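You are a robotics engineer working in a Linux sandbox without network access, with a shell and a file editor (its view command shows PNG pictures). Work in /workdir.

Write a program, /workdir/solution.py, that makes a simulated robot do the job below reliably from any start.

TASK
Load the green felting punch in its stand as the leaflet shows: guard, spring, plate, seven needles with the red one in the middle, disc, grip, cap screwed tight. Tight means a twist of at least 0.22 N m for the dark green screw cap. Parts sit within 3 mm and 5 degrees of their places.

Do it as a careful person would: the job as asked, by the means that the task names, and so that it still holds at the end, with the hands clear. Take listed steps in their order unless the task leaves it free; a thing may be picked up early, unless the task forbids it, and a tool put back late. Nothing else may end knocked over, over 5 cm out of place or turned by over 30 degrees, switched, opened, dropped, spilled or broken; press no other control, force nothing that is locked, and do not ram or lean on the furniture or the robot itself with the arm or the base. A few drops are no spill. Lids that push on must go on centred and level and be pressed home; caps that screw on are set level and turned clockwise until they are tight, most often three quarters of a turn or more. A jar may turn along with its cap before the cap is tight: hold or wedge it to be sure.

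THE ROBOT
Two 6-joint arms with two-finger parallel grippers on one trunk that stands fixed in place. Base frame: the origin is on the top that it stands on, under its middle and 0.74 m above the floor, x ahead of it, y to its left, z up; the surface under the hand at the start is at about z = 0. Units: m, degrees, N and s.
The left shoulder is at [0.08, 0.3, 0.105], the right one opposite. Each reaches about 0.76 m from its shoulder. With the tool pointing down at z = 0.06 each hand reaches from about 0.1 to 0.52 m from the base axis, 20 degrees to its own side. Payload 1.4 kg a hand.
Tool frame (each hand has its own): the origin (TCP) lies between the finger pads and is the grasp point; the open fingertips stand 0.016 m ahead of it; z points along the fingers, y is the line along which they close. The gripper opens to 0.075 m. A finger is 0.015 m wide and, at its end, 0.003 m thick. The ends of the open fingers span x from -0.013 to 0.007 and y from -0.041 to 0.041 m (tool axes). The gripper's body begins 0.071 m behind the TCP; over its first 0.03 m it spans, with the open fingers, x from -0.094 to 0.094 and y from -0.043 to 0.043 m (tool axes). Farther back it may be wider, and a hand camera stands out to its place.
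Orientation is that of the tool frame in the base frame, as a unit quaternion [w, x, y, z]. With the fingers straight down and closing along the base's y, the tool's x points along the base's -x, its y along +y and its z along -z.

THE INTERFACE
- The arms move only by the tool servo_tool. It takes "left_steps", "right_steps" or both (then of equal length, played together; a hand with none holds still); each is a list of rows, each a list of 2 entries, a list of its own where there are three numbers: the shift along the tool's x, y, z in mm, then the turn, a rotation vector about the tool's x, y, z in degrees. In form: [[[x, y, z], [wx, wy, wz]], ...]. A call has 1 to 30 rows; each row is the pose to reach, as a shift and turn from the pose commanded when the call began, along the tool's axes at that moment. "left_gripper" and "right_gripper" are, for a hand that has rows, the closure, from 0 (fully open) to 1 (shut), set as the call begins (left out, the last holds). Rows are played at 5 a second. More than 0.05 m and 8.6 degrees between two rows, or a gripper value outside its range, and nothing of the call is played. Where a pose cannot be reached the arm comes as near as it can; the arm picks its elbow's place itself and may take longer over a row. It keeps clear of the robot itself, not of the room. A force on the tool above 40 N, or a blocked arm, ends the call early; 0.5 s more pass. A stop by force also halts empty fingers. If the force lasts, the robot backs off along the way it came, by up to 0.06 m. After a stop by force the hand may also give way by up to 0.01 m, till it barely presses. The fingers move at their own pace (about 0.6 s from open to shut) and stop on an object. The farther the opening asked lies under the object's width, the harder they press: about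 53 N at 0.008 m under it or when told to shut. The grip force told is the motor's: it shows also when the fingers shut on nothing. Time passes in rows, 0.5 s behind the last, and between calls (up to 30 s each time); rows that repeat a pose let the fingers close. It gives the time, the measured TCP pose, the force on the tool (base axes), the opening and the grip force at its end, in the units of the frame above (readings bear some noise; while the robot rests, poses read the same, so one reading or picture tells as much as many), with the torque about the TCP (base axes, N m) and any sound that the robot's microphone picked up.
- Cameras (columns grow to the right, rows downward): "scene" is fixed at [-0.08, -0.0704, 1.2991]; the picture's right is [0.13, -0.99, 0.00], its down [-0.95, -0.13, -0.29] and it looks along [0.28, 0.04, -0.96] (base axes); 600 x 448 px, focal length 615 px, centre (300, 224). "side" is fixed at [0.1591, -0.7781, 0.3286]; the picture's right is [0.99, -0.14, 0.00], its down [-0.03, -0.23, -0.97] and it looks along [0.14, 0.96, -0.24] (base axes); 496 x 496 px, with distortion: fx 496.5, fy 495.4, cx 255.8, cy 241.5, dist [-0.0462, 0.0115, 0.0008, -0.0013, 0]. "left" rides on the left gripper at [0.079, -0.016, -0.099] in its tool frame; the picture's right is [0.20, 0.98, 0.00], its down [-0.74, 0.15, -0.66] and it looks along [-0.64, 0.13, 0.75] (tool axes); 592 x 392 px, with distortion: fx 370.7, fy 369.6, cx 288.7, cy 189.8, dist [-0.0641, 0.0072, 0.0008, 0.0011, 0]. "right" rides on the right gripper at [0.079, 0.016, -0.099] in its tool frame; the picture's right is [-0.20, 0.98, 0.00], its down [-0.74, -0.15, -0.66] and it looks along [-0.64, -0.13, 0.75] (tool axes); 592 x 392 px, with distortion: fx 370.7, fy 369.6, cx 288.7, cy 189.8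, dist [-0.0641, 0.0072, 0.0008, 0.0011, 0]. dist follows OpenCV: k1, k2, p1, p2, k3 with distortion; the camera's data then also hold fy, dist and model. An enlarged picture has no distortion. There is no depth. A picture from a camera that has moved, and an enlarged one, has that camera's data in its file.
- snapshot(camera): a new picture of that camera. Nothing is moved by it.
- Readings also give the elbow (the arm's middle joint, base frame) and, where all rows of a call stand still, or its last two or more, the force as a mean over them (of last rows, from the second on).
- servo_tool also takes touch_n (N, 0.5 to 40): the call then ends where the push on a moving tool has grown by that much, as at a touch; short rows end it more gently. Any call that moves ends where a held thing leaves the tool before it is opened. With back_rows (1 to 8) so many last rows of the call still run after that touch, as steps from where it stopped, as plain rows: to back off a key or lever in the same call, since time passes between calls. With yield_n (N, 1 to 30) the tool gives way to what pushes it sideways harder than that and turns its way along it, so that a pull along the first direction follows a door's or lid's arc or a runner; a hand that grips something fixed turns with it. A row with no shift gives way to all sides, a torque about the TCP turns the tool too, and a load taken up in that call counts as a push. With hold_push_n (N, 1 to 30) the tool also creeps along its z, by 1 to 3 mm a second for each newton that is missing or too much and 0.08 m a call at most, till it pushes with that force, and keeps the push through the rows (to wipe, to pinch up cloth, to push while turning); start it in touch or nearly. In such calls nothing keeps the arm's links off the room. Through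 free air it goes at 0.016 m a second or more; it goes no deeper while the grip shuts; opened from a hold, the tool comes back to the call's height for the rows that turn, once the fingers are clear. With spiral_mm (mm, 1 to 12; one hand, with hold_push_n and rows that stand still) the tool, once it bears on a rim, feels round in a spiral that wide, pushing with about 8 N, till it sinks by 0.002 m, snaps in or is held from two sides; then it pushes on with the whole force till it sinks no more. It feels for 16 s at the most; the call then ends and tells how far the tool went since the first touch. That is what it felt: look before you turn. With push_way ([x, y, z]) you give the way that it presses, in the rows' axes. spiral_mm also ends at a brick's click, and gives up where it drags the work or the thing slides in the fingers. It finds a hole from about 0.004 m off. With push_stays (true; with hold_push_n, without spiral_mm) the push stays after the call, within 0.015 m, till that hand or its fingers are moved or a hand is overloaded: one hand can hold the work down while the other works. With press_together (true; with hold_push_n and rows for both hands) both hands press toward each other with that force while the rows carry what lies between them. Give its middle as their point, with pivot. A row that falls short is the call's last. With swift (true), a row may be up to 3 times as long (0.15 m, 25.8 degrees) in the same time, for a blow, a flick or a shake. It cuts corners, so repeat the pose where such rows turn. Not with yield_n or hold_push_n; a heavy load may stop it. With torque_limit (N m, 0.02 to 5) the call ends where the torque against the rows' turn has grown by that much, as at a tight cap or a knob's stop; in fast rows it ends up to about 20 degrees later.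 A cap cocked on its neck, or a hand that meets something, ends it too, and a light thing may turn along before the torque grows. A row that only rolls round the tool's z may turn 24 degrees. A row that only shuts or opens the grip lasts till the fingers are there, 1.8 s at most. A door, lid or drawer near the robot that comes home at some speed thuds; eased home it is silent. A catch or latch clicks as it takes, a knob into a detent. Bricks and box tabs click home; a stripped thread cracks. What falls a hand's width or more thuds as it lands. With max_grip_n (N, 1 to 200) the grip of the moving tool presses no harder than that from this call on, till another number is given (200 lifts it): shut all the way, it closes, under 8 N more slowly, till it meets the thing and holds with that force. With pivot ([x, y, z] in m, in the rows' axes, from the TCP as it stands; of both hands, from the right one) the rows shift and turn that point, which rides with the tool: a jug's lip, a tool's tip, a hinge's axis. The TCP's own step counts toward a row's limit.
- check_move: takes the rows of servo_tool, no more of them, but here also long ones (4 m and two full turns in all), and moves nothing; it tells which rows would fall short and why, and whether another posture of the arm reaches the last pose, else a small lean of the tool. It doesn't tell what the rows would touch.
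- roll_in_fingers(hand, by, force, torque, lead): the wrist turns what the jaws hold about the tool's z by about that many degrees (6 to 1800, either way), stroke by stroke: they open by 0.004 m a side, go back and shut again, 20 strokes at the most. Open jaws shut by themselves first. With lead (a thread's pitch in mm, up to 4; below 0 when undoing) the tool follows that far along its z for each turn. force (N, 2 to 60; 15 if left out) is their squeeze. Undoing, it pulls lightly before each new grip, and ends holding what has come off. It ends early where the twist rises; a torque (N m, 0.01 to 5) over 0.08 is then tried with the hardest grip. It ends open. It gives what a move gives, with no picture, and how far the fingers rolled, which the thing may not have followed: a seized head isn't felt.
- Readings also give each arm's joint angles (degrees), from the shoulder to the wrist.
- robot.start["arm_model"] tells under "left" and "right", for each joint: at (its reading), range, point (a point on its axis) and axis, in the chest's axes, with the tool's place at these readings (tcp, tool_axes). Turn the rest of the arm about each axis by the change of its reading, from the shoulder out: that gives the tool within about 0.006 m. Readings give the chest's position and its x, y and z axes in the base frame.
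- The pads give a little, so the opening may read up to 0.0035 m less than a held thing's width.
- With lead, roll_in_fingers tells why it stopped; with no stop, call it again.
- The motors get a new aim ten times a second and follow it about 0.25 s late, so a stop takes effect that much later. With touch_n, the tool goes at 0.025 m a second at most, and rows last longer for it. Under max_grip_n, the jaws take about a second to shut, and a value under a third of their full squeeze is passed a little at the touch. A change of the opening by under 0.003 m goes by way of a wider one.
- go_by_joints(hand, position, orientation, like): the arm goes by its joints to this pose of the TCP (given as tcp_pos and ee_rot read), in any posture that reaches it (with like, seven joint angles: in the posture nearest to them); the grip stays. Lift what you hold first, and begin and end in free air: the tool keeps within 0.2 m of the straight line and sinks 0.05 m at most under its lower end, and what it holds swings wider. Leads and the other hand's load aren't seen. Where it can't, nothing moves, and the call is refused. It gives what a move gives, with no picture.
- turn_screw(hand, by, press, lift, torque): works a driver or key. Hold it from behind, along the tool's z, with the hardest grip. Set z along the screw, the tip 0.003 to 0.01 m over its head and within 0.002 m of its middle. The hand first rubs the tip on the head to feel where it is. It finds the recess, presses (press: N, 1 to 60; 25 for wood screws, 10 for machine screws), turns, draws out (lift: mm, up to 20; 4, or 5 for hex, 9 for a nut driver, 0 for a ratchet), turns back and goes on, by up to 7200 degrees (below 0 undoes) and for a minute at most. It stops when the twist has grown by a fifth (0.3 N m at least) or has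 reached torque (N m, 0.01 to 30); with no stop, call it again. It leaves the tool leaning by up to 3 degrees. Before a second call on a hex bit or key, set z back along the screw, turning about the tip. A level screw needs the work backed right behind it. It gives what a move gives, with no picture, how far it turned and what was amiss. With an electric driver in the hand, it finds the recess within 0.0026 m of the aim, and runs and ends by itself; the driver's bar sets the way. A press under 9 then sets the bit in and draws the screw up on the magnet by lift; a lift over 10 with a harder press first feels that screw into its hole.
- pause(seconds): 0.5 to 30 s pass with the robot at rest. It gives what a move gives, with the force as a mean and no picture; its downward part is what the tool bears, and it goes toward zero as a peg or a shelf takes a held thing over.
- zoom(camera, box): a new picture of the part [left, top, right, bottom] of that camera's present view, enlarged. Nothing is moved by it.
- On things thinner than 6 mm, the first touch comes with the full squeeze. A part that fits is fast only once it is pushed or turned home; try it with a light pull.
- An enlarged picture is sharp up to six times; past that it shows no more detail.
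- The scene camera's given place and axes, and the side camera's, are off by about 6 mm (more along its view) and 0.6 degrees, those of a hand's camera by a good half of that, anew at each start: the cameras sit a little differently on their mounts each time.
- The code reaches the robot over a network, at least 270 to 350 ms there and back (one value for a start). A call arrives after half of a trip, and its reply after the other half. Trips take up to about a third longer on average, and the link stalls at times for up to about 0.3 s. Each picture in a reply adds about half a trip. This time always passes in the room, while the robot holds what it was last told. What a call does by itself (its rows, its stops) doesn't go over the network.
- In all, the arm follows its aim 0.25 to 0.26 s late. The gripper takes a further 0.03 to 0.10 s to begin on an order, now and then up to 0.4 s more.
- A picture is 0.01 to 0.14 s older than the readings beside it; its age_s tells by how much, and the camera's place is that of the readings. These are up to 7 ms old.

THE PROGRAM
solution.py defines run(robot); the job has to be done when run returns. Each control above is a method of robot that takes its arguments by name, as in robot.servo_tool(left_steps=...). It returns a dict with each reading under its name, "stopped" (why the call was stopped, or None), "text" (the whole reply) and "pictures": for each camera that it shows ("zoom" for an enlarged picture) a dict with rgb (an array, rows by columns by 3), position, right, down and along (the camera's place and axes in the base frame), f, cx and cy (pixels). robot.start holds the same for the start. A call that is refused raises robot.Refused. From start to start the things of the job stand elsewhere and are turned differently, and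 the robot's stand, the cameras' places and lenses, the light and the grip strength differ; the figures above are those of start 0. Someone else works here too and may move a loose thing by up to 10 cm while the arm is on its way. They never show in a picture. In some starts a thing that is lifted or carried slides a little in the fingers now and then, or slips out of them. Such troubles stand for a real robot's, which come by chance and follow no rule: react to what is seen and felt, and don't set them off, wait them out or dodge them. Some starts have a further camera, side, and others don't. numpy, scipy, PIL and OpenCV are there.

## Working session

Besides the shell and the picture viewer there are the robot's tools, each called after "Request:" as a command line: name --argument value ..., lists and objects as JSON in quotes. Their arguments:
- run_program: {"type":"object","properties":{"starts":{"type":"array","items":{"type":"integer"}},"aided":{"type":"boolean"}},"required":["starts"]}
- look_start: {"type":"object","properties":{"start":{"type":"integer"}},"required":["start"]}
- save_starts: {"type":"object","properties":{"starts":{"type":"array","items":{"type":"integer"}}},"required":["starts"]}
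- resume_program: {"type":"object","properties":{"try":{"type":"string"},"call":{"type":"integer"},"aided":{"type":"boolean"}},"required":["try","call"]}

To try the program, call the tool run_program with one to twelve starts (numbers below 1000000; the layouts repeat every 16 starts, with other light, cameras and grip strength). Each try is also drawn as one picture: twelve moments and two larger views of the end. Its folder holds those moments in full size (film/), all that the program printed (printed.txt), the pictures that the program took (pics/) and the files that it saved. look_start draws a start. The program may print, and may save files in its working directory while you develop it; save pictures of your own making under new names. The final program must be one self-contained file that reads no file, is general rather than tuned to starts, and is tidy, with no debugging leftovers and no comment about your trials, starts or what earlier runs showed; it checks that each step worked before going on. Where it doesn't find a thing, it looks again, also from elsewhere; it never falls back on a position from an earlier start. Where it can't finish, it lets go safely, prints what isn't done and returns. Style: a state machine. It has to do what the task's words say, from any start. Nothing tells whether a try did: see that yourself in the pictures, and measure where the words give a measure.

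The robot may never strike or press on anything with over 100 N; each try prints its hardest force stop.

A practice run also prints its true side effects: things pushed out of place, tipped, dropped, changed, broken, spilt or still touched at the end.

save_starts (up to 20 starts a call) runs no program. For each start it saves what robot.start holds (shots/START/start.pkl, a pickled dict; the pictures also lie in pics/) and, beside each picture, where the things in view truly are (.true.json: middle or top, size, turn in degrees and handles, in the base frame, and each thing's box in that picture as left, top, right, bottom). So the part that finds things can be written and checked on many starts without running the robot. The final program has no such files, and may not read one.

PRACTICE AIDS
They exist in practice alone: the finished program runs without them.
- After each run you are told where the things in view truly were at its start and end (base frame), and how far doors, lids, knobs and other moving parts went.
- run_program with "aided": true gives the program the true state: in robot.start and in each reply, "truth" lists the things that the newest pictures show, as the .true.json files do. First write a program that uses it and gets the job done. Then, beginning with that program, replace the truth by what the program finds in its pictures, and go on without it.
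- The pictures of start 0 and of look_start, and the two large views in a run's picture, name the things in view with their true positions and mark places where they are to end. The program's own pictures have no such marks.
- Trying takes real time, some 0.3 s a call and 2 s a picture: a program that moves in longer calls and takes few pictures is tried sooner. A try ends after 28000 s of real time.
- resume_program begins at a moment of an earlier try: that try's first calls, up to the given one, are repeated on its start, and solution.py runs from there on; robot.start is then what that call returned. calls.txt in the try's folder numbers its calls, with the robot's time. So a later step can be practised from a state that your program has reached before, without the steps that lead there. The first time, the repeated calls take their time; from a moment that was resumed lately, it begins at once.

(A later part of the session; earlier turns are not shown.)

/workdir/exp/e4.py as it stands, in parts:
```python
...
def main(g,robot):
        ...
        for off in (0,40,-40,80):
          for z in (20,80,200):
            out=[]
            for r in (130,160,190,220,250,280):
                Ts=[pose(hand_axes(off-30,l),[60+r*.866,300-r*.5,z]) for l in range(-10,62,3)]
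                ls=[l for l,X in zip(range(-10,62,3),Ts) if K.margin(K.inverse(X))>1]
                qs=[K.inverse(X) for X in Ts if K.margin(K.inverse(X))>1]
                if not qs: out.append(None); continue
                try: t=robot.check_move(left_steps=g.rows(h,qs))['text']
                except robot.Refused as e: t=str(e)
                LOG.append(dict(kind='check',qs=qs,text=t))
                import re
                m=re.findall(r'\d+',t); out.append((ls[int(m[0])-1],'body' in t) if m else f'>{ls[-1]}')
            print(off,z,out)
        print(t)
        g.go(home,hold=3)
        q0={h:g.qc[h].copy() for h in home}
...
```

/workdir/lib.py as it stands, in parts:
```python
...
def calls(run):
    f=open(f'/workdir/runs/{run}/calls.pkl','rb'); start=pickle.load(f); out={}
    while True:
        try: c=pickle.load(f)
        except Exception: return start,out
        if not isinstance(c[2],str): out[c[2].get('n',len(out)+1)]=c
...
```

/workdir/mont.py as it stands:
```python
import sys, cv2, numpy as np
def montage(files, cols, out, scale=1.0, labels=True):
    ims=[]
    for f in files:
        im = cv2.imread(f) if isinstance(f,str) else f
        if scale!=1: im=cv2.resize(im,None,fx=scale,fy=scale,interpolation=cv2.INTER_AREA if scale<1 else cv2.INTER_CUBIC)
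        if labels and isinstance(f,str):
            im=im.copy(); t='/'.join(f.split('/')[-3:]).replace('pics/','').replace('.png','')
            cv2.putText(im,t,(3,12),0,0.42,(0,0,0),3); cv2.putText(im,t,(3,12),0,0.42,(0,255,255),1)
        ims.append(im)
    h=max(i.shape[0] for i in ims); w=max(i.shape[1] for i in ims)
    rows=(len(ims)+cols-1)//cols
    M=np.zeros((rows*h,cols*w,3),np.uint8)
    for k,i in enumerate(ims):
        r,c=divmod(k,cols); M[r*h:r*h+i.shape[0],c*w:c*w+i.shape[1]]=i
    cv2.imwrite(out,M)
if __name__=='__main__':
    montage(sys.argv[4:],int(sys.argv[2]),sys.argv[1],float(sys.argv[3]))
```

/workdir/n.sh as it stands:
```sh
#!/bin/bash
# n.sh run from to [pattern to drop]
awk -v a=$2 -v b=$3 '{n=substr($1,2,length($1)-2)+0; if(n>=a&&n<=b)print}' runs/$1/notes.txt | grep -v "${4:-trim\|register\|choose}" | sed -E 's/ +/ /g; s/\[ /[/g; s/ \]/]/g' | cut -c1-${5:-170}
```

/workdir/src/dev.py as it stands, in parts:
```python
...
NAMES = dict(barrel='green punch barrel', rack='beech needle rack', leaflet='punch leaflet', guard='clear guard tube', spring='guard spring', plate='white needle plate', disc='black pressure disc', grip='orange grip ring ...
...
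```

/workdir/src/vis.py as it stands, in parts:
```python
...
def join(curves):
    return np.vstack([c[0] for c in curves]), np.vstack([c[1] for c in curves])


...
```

```bash
cd /workdir && ./n.sh 014_start32 10 108 "found\|STATE\|calibrate" | cut -c1-130; ./n.sh 014_start36 60 96 "found\|STATE\|trim\|calibrate"; python3 mont.py v/a.png 2 0.7 runs/014_start32/dbg/0096* runs/014_start36/dbg/0115* runs/014_start36/dbg/0128* runs/014_start43/dbg/0106*
```

```text
[11] empty 59.3
[26] standing [267.91 -74.7 0.02] -0.77 0.75
[27] standing [323. 120.83 0.08] -5.03 0.73
[47] errors left [1.35 0.38 -0.15 0.79 2.37 -0.66 9.99 5.62 -0.8 0.01] [0.95 0.86 0.3 0.25 0.11 0.13]
[70] errors right [-1.31 0.57 0.41 3.56 -1.65 -1.9 15.03 5.41 -0.73 -0.25] [1.37 0.94 0.92 0.27 0.21 0.15]
[73] grasp plan guard 2.01 left (-20, 20, 0)
[79] seen guard [0.85 -0.37 -2.] 0.13 0.83
[81] trim [-1.71 0.75 -0.73 0.08 0.08 0.16] [0. 0. 0. 0.43 0. 0.56]
[82] trim [0.87 -0.58 -0.6 -0.07 -0.47 -0.48] [0. 0. 0. -0.24 0. -0.11]
[83] at grasp [0.32 0.42 -0.82]
[84] gripped 32.1
[95] register left [-0.44 0.72 -0.54] 0.76
[96] register right [-3.77 0.17 0.91] 0.78
[96] measure guard foot [4.03 -11.77 116.34] tilt [-1.02 2.74] change [4.88 -7.87 1.32] [0.36 0.32] TRUE [1. -9.] t2 z[0.116, 0.15
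[98] register left [-0.31 -0.5 -0.38] 0.78
[99] register right [0.33 0.32 -0.26] 0.79
[99] measure guard foot [-4.25 2.9 94.9] tilt [3.17 -3.94] change [-3.18 3.53 0.36] [0.77 0.85] TRUE [-3. 2.] t5 z[0.093, 0.132]
[99] trim [4.25 -2.9 1.1 -3.94 -3.18 0.18] [0. -0.29 0. -0.93 0. -2.84]
[100] trim [0.19 0.4 -5.48 -2.78 -1.59 2.49] [0. 0.55 0. 0. 0. -0.39]
[101] trim [-0.25 0.5 1.45 -3.62 -1.89 2.86] [0. -0.52 0.14 0. 0. 0.]
[102] trim [0.21 -0.42 -1.73 -3.24 -1.67 2.95] [0. 0. 0. -0.11 0. 0.]
[103] trim [0.02 -0.05 -2.08 -3.16 -1.62 2.95] [0. 0.07 0. 0. 0. 0.]
[104] trim [-0.04 0.06 -2.1 -3.14 -1.61 2.95] [0. 0.08 0. 0. 0. 0.]
[105] trim [-0.08 0.14 -2.1 -3.13 -1.6 2.96] [0. 0.09 0. 0. 0. 0.]
[107] register left [0.4 0.5 0.48] 0.76
[108] register right [-0.14 0.05 0.14] 0.8
[108] measure guard foot [0.28 0.25 97.17] tilt [1.68 -3.34] change [-0.01 -0.04 -0.04] [0.77 0.85] TRUE [1. -1.] t4 z[0.096, 0.13
[108] trim [-0.28 -0.25 -1.17 -3.3 -1.77 2.98] [0. 0. 0. 0. 0. 0.43]
[70] errors right [-1.47 -0.26 -1.22 -5.46 -2. 3.73 -26.1 -2.47 -5.84 -0.07] [0.58 0.8 0.61 0.25 0.16 0.09]
[73] grasp plan guard 0.13 left (-10, 20, 0)
[79] seen guard [3.19 0.83 -0.92] 0.25 0.88
[83] at grasp [-0.45 0.2 -0.35]
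[84] gripped 32.3
[95] register left [-1.38 -0.32 0.56] 0.84
[96] register right [1.07 0.71 5.03] 0.78
[96] measure guard foot [-1.73 -3.94 112.76] tilt [-3.31 0.33] change [2.2 -1.5 0.54] [0.5 0.35] TRUE [-3. -5.] t4 z[0.111, 0.149]
```

View /workdir/v/a.png

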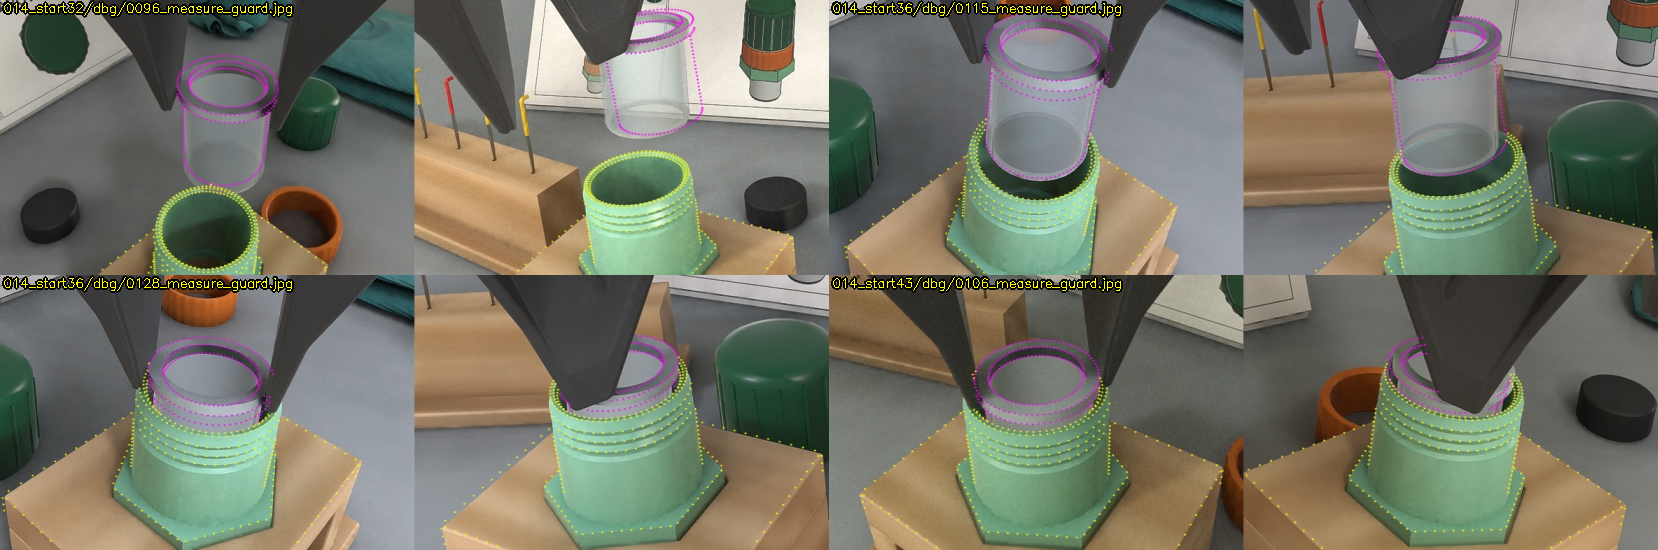

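```bash
cd /workdir && grep -h "STOP" runs/014*/notes.txt | cut -c1-330 | head -5; ./n.sh 014_start34 445 470 "trim\|choose"; ./n.sh 014_start40 335 356;  ./n.sh 014_start42 118 133; ./n.sh 014_start43 145 160;  python3 mont.py v/a.png 4 0.65 runs/014_start34/dbg/04{5,6}*see_needle* runs/014_start34/dbg/0470* runs/014_start35/dbg/0553* runs/014_start37/dbg/0794* runs/014_start38/dbg/0510* runs/014_start38/dbg/0585* runs/014_start39/dbg/0881* runs/014_start41/dbg/0528*
```

```text
[191] STOP ['right hand out of reach, approached as far as the arm can: row 8 (row 8: the arm would meet the other arm; short by 0.025 m and 6.0 degrees)']
[561] STOP ['right hand out of reach, approached as far as the arm can: row 6 (row 6: the arm would meet the other arm; short by 0.004 m and 0.0 degrees)']
[563] STOP ['right hand out of reach, approached as far as the arm can: row 3 (row 3: the arm would meet the other arm; short by 0.006 m and 0.0 degrees)']
[565] STOP ['right hand out of reach, approached as far as the arm can: row 3 (row 3: the arm would meet the other arm; short by 0.005 m and 0.0 degrees)']
[567] STOP ['right hand out of reach, approached as far as the arm can: row 2 (row 2: the arm would meet the other arm; short by 0.005 m and 0.0 degrees)']
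[445] register right [0.2 -0.15 0.15] 0.66
[445] measure needle 5 foot [-0.1 -0.59 70.4] tilt [0.15 0.09] change [-0.08 0.1 -0.] [0.81 0.77] TRUE [-0. -2.] t0 z[0.07, 0.149]
[447] STATE check needle 5 t 630.1
[448] register left [0.2 0.03 0.31] 0.82
[449] register right [-0.09 0. -0.2] 0.61
[449] placed needle 5 True [0.01 -0.01 23.] 0.0 0.0 [0.57 0.48] TRUE [-0. -2.] t2 z[0.023, 0.102]
[449] STATE draw needle 6 t 630.1
[449] grasp plan needle 6 1.17 left (-20, 25, 0)
[455] rack left [3.01 0.61 -3.49] 0.42 0.0 0.79
[455] needle 6 [0.03 0.07 71.] 0.4 0.76
[458] at grasp [-0.09 -0.04 -0.25]
[459] gripped 1.1
[460] STATE carry needle 6 t 650.9
[469] STATE insert needle 6 t 662.2
[470] register left [6.88 6.36 -2.11] 0.26
[470] TROUBLE insert the left camera does not find the barrel
[470] STATE recover needle 6 t 662.2
[336] measure needle 3 foot [-0. -1.08 91.27] tilt [0.08 0.41] change [-0.06 0.08 0.25] [0.77 0.81] TRUE [-1. -1.] t1 z[0.092, 0.171]
[337] lowered [-0.01 -1.07 69.77] [3.7 -7.7 3.6]
[339] measure needle 3 foot [-0.35 -0.99 70.41] tilt [0.55 0.43] change [-0.5 0.1 0.25] [0.77 0.88] TRUE [-1. -1.] t1 z[0.071, 0.15]
[341] STATE check needle 3 t 468.1
[343] placed needle 3 True [0.01 -0.02 23.] 0.0 0.0 [0.58 0.63] TRUE [0. -2.] t2 z[0.023, 0.102]
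[343] STATE draw needle 4 t 468.1
[343] grasp plan needle 4 0.31 left (-20, 20, 0)
[349] rack left [2.52 0.26 -3.15] 1.07 0.01 0.82
[349] needle 4 [-0.01 0.08 71.25] 0.4 0.68
[352] at grasp [0.37 0.13 -0.07]
[353] gripped 1.0
[354] STATE carry needle 4 t 488.7
[354] TROUBLE carry the needle 4 cannot be held over the barrel
[354] STATE recover needle 4 t 488.7
[355] STATE carry needle 4 t 491.0
[355] TROUBLE carry the needle 4 cannot be held over the barrel
[355] STATE recover needle 4 t 491.0
[355] STATE carry needle 4 t 491.0
[355] TROUBLE carry the needle 4 cannot be held over the barrel
[355] STATE recover needle 4 t 491.0
[355] STATE carry needle 4 t 491.0
[355] TROUBLE carry the needle 4 cannot be held over the barrel
[355] STATE recover needle 4 t 491.0
[355] STATE give_up needle 4 t 491.0
[121] seen spring [2.4 -7.19 1.43] 1.92 0.55
[123] at grasp [-0.46 -0.46 -0.02]
[124] gripped 31.7
[125] STATE carry spring t 184.1
[131] STATE insert spring t 192.2
[133] measure spring foot [0.01 -2.18 111.01] tilt [-0.53 0.81] change [0.44 -0.91 1.07] [0.49 0.52] TRUE [-1. -2.] t0 z[0.109, 0.134]
[133] TROUBLE insert a pose is beyond the left arm's reach
[133] STATE recover spring t 192.2
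[133] STATE carry spring t 192.2
[146] seen spring [-3.87 -1.72 -1.67] 0.23 0.62
[149] at grasp [-0.81 0.08 -0.43]
[150] gripped 32.0
[151] STATE carry spring t 215.5
[158] STATE insert spring t 226.9
[160] measure spring foot [2.88 -1.92 112.99] tilt [-0.51 -0.77] change [1.79 -2.37 -1.42] [0.6 0.59] TRUE [2. -2.] t1 z[0.113, 0.138]
[160] TROUBLE insert a pose is beyond the left arm's reach
[160] STATE recover spring t 226.9
[160] STATE carry spring t 226.9[ WARN:0@0.008] global loadsave.cpp:275 findDecoder imread_('runs/014_start34/dbg/046*see_needle*'): can't open/read file: check file path/integrity
Traceback (most recent call last):
  File "/workdir/mont.py", line 18, in <module>
    montage(sys.argv[4:],int(sys.argv[2]),sys.argv[1],float(sys.argv[3]))
    ~~~~~~~^^^^^^^^^^^^^^^^^^^^^^^^^^^^^^^^^^^^^^^^^^^^^^^^^^^^^^^^^^^^^^
  File "/workdir/mont.py", line 6, in montage
    if scale!=1: im=cv2.resize(im,None,fx=scale,fy=scale,interpolation=cv2.INTER_AREA if scale<1 else cv2.INTER_CUBIC)
                    ~~~~~~~~~~^^^^^^^^^^^^^^^^^^^^^^^^^^^^^^^^^^^^^^^^^^^^^^^^^^^^^^^^^^^^^^^^^^^^^^^^^^^^^^^^^^^^^^^^
cv2.error: OpenCV(4.12.0) /io/opencv/modules/imgproc/src/resize.cpp:4208: error: (-215:Assertion failed) !ssize.empty() in function 'resize'
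```

View /workdir/v/a.png

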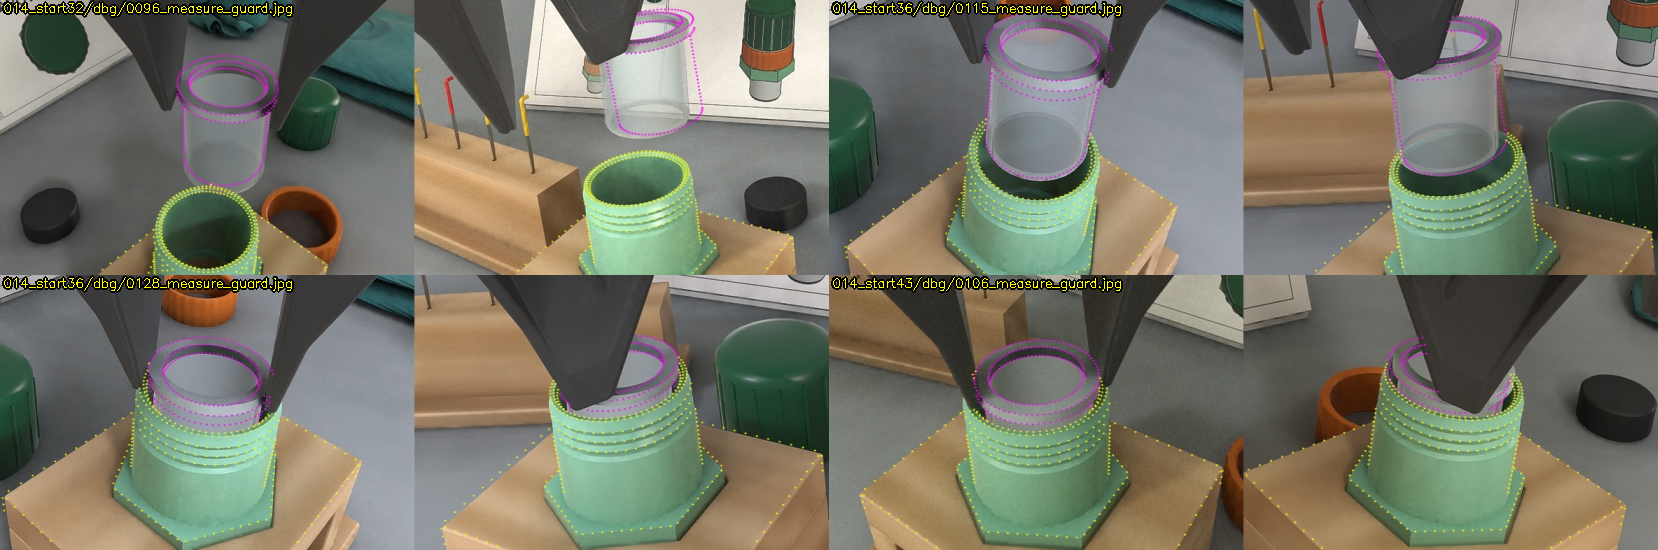

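```bash
cd /workdir && python3 mont.py v/a.png 4 0.65 runs/014_start34/dbg/045*see_needle* runs/014_start34/dbg/0470* runs/014_start35/dbg/0553* runs/014_start37/dbg/0794* runs/014_start38/dbg/0510* runs/014_start38/dbg/0585* runs/014_start39/dbg/0881* runs/014_start41/dbg/0528*; cat > s9.py <<'E'
from lib import *
for s in (34,35,37,38,39,40,41,42,43):
    st,C=calls(f'014_start{s}'); o=[]; last=None
    for n,c in C.items():
        for t in c[2].get('truth',[]):
            if t['name']==NAMES['rack']:
                k=(*np.round(np.array(t['centre'])*1000).astype(int).tolist(),int(t['yaw']))
                if k!=last: o.append(f"{n}:{k}".replace(' ','')); last=k
    print(s,' '.join(o))
st,C=calls('014_start34'); print(C[460][1]['left_steps'][:4], C[459][2]['left_wrist_force'],C[460][2]['left_wrist_force'],C[460][2]['left_moment'],C[460][2]['left_gripper_width'])
E
python3 s9.py; grep -h STOP runs/014_start42/notes.txt | head -2 | cut -c1-250; grep -h "cap is not\|get down" -B4 runs/014_start{38,39,43}/notes.txt | grep "seen\|plan\|TROU" | cut -c1-100
```

```text
34 1:(336,116,23,-81) 284:(337,116,23,-81) 424:(337,117,23,-81) 425:(338,117,23,-81) 460:(341,129,97,-73) 461:(343,130,96,-72) 462:(347,131,96,-69) 463:(348,133,95,-67) 464:(349,135,93,-65) 465:(320,-67,95,-19) 466:(316,-66,92,-21) 467:(316,-67,92,-22) 468:(316,-67,92,-23) 469:(316,-67,91,-23) 471:(308,-67,99,-27) 473:(308,-67,99,-28) 476:(313,-66,91,-22)
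35 1:(333,130,23,-92) 225:(334,130,23,-91) 343:(335,130,23,-91) 416:(336,130,23,-91) 454:(336,130,23,-92)
37 29:(352,84,23,-86) 205:(352,84,23,-85) 252:(353,84,23,-85) 409:(353,85,23,-85) 445:(354,85,23,-85)
38 1:(257,192,23,-94) 294:(258,192,23,-94) 374:(259,192,23,-94) 408:(259,193,23,-94)
39 1:(368,133,23,-110) 241:(369,133,23,-110) 316:(370,133,23,-109) 388:(371,133,23,-110)
40 1:(369,151,23,-111) 212:(370,151,23,-111) 248:(371,150,23,-111) 281:(371,150,23,-110) 353:(372,152,23,-111)
41 1:(280,165,23,-90) 244:(281,165,23,-90) 357:(281,166,23,-90) 430:(282,166,23,-90)
42 1:(307,4,23,-87) 317:(308,4,23,-87) 352:(307,5,23,-87) 469:(308,5,23,-87)
43 1:(343,118,23,-77) 283:(344,118,23,-77) 323:(344,118,23,-76) 403:(345,118,23,-77) 477:(346,118,23,-77)
[[[-6.630301480068283, -0.03472050220773326, -8.910206950425508], [-0.02293024152948233, -1.248469837879474, 0.12114550498888937]], [[-7.82631403657868, -0.027958379790050003, -12.118869247885346], [-0.022884855078292837, -1.2468020015108494, 0.12113772466096408]], [[-9.535371980449668, -0.018261126569200314, -16.702084556343767], [-0.022831116707735424, -1.2447230074743636, 0.12112927009858283]], [[-11.244913906692574, -0.008522985735453403, -21.284641972603104], [-0.02279021758889794, -1.242996318816476, 0.12112388495724048]]] [-1.0, -0.4, 0.0] [-4.3, 2.7, -7.7] [0.13, 0.02, -0.08] 0.0014
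[558] STOP ["right hand out of reach, approached as far as the arm can: row 21 (row 21: the arm would meet the robot's body; short by 0.009 m and 3.0 degrees)"]
[694] STOP ["right hand out of reach, approached as far as the arm can: row 19 (row 19: the arm would meet the robot's body; short by 0.005 m and 3.0 degrees)"]
[579] grasp plan cap 4.96 right (10, 10, 0)
[585] seen cap [-0.81 -1.43  2.31] 0.16 0.39
[585] TROUBLE pick the cap is not where it was
[600] grasp plan cap 4.5 right (10, 10, 0)
[606] seen cap [ 2.71 -2.35 -0.06] 0.67 0.42
[606] TROUBLE pick the cap is not where it was
[621] grasp plan cap 4.5 right (10, 10, 0)
[627] seen cap [ 2.56 -2.3   0.19] 0.45 0.41
[627] TROUBLE pick the cap is not where it was
[575] grasp plan cap 0.35 right (30, 20, 0)
[581] seen cap [-1.92  0.56 -1.07] 0.2 0.71
[584] TROUBLE pick the fingers do not get down beside the cap
[612] TROUBLE pick the fingers do not get down beside the cap
```

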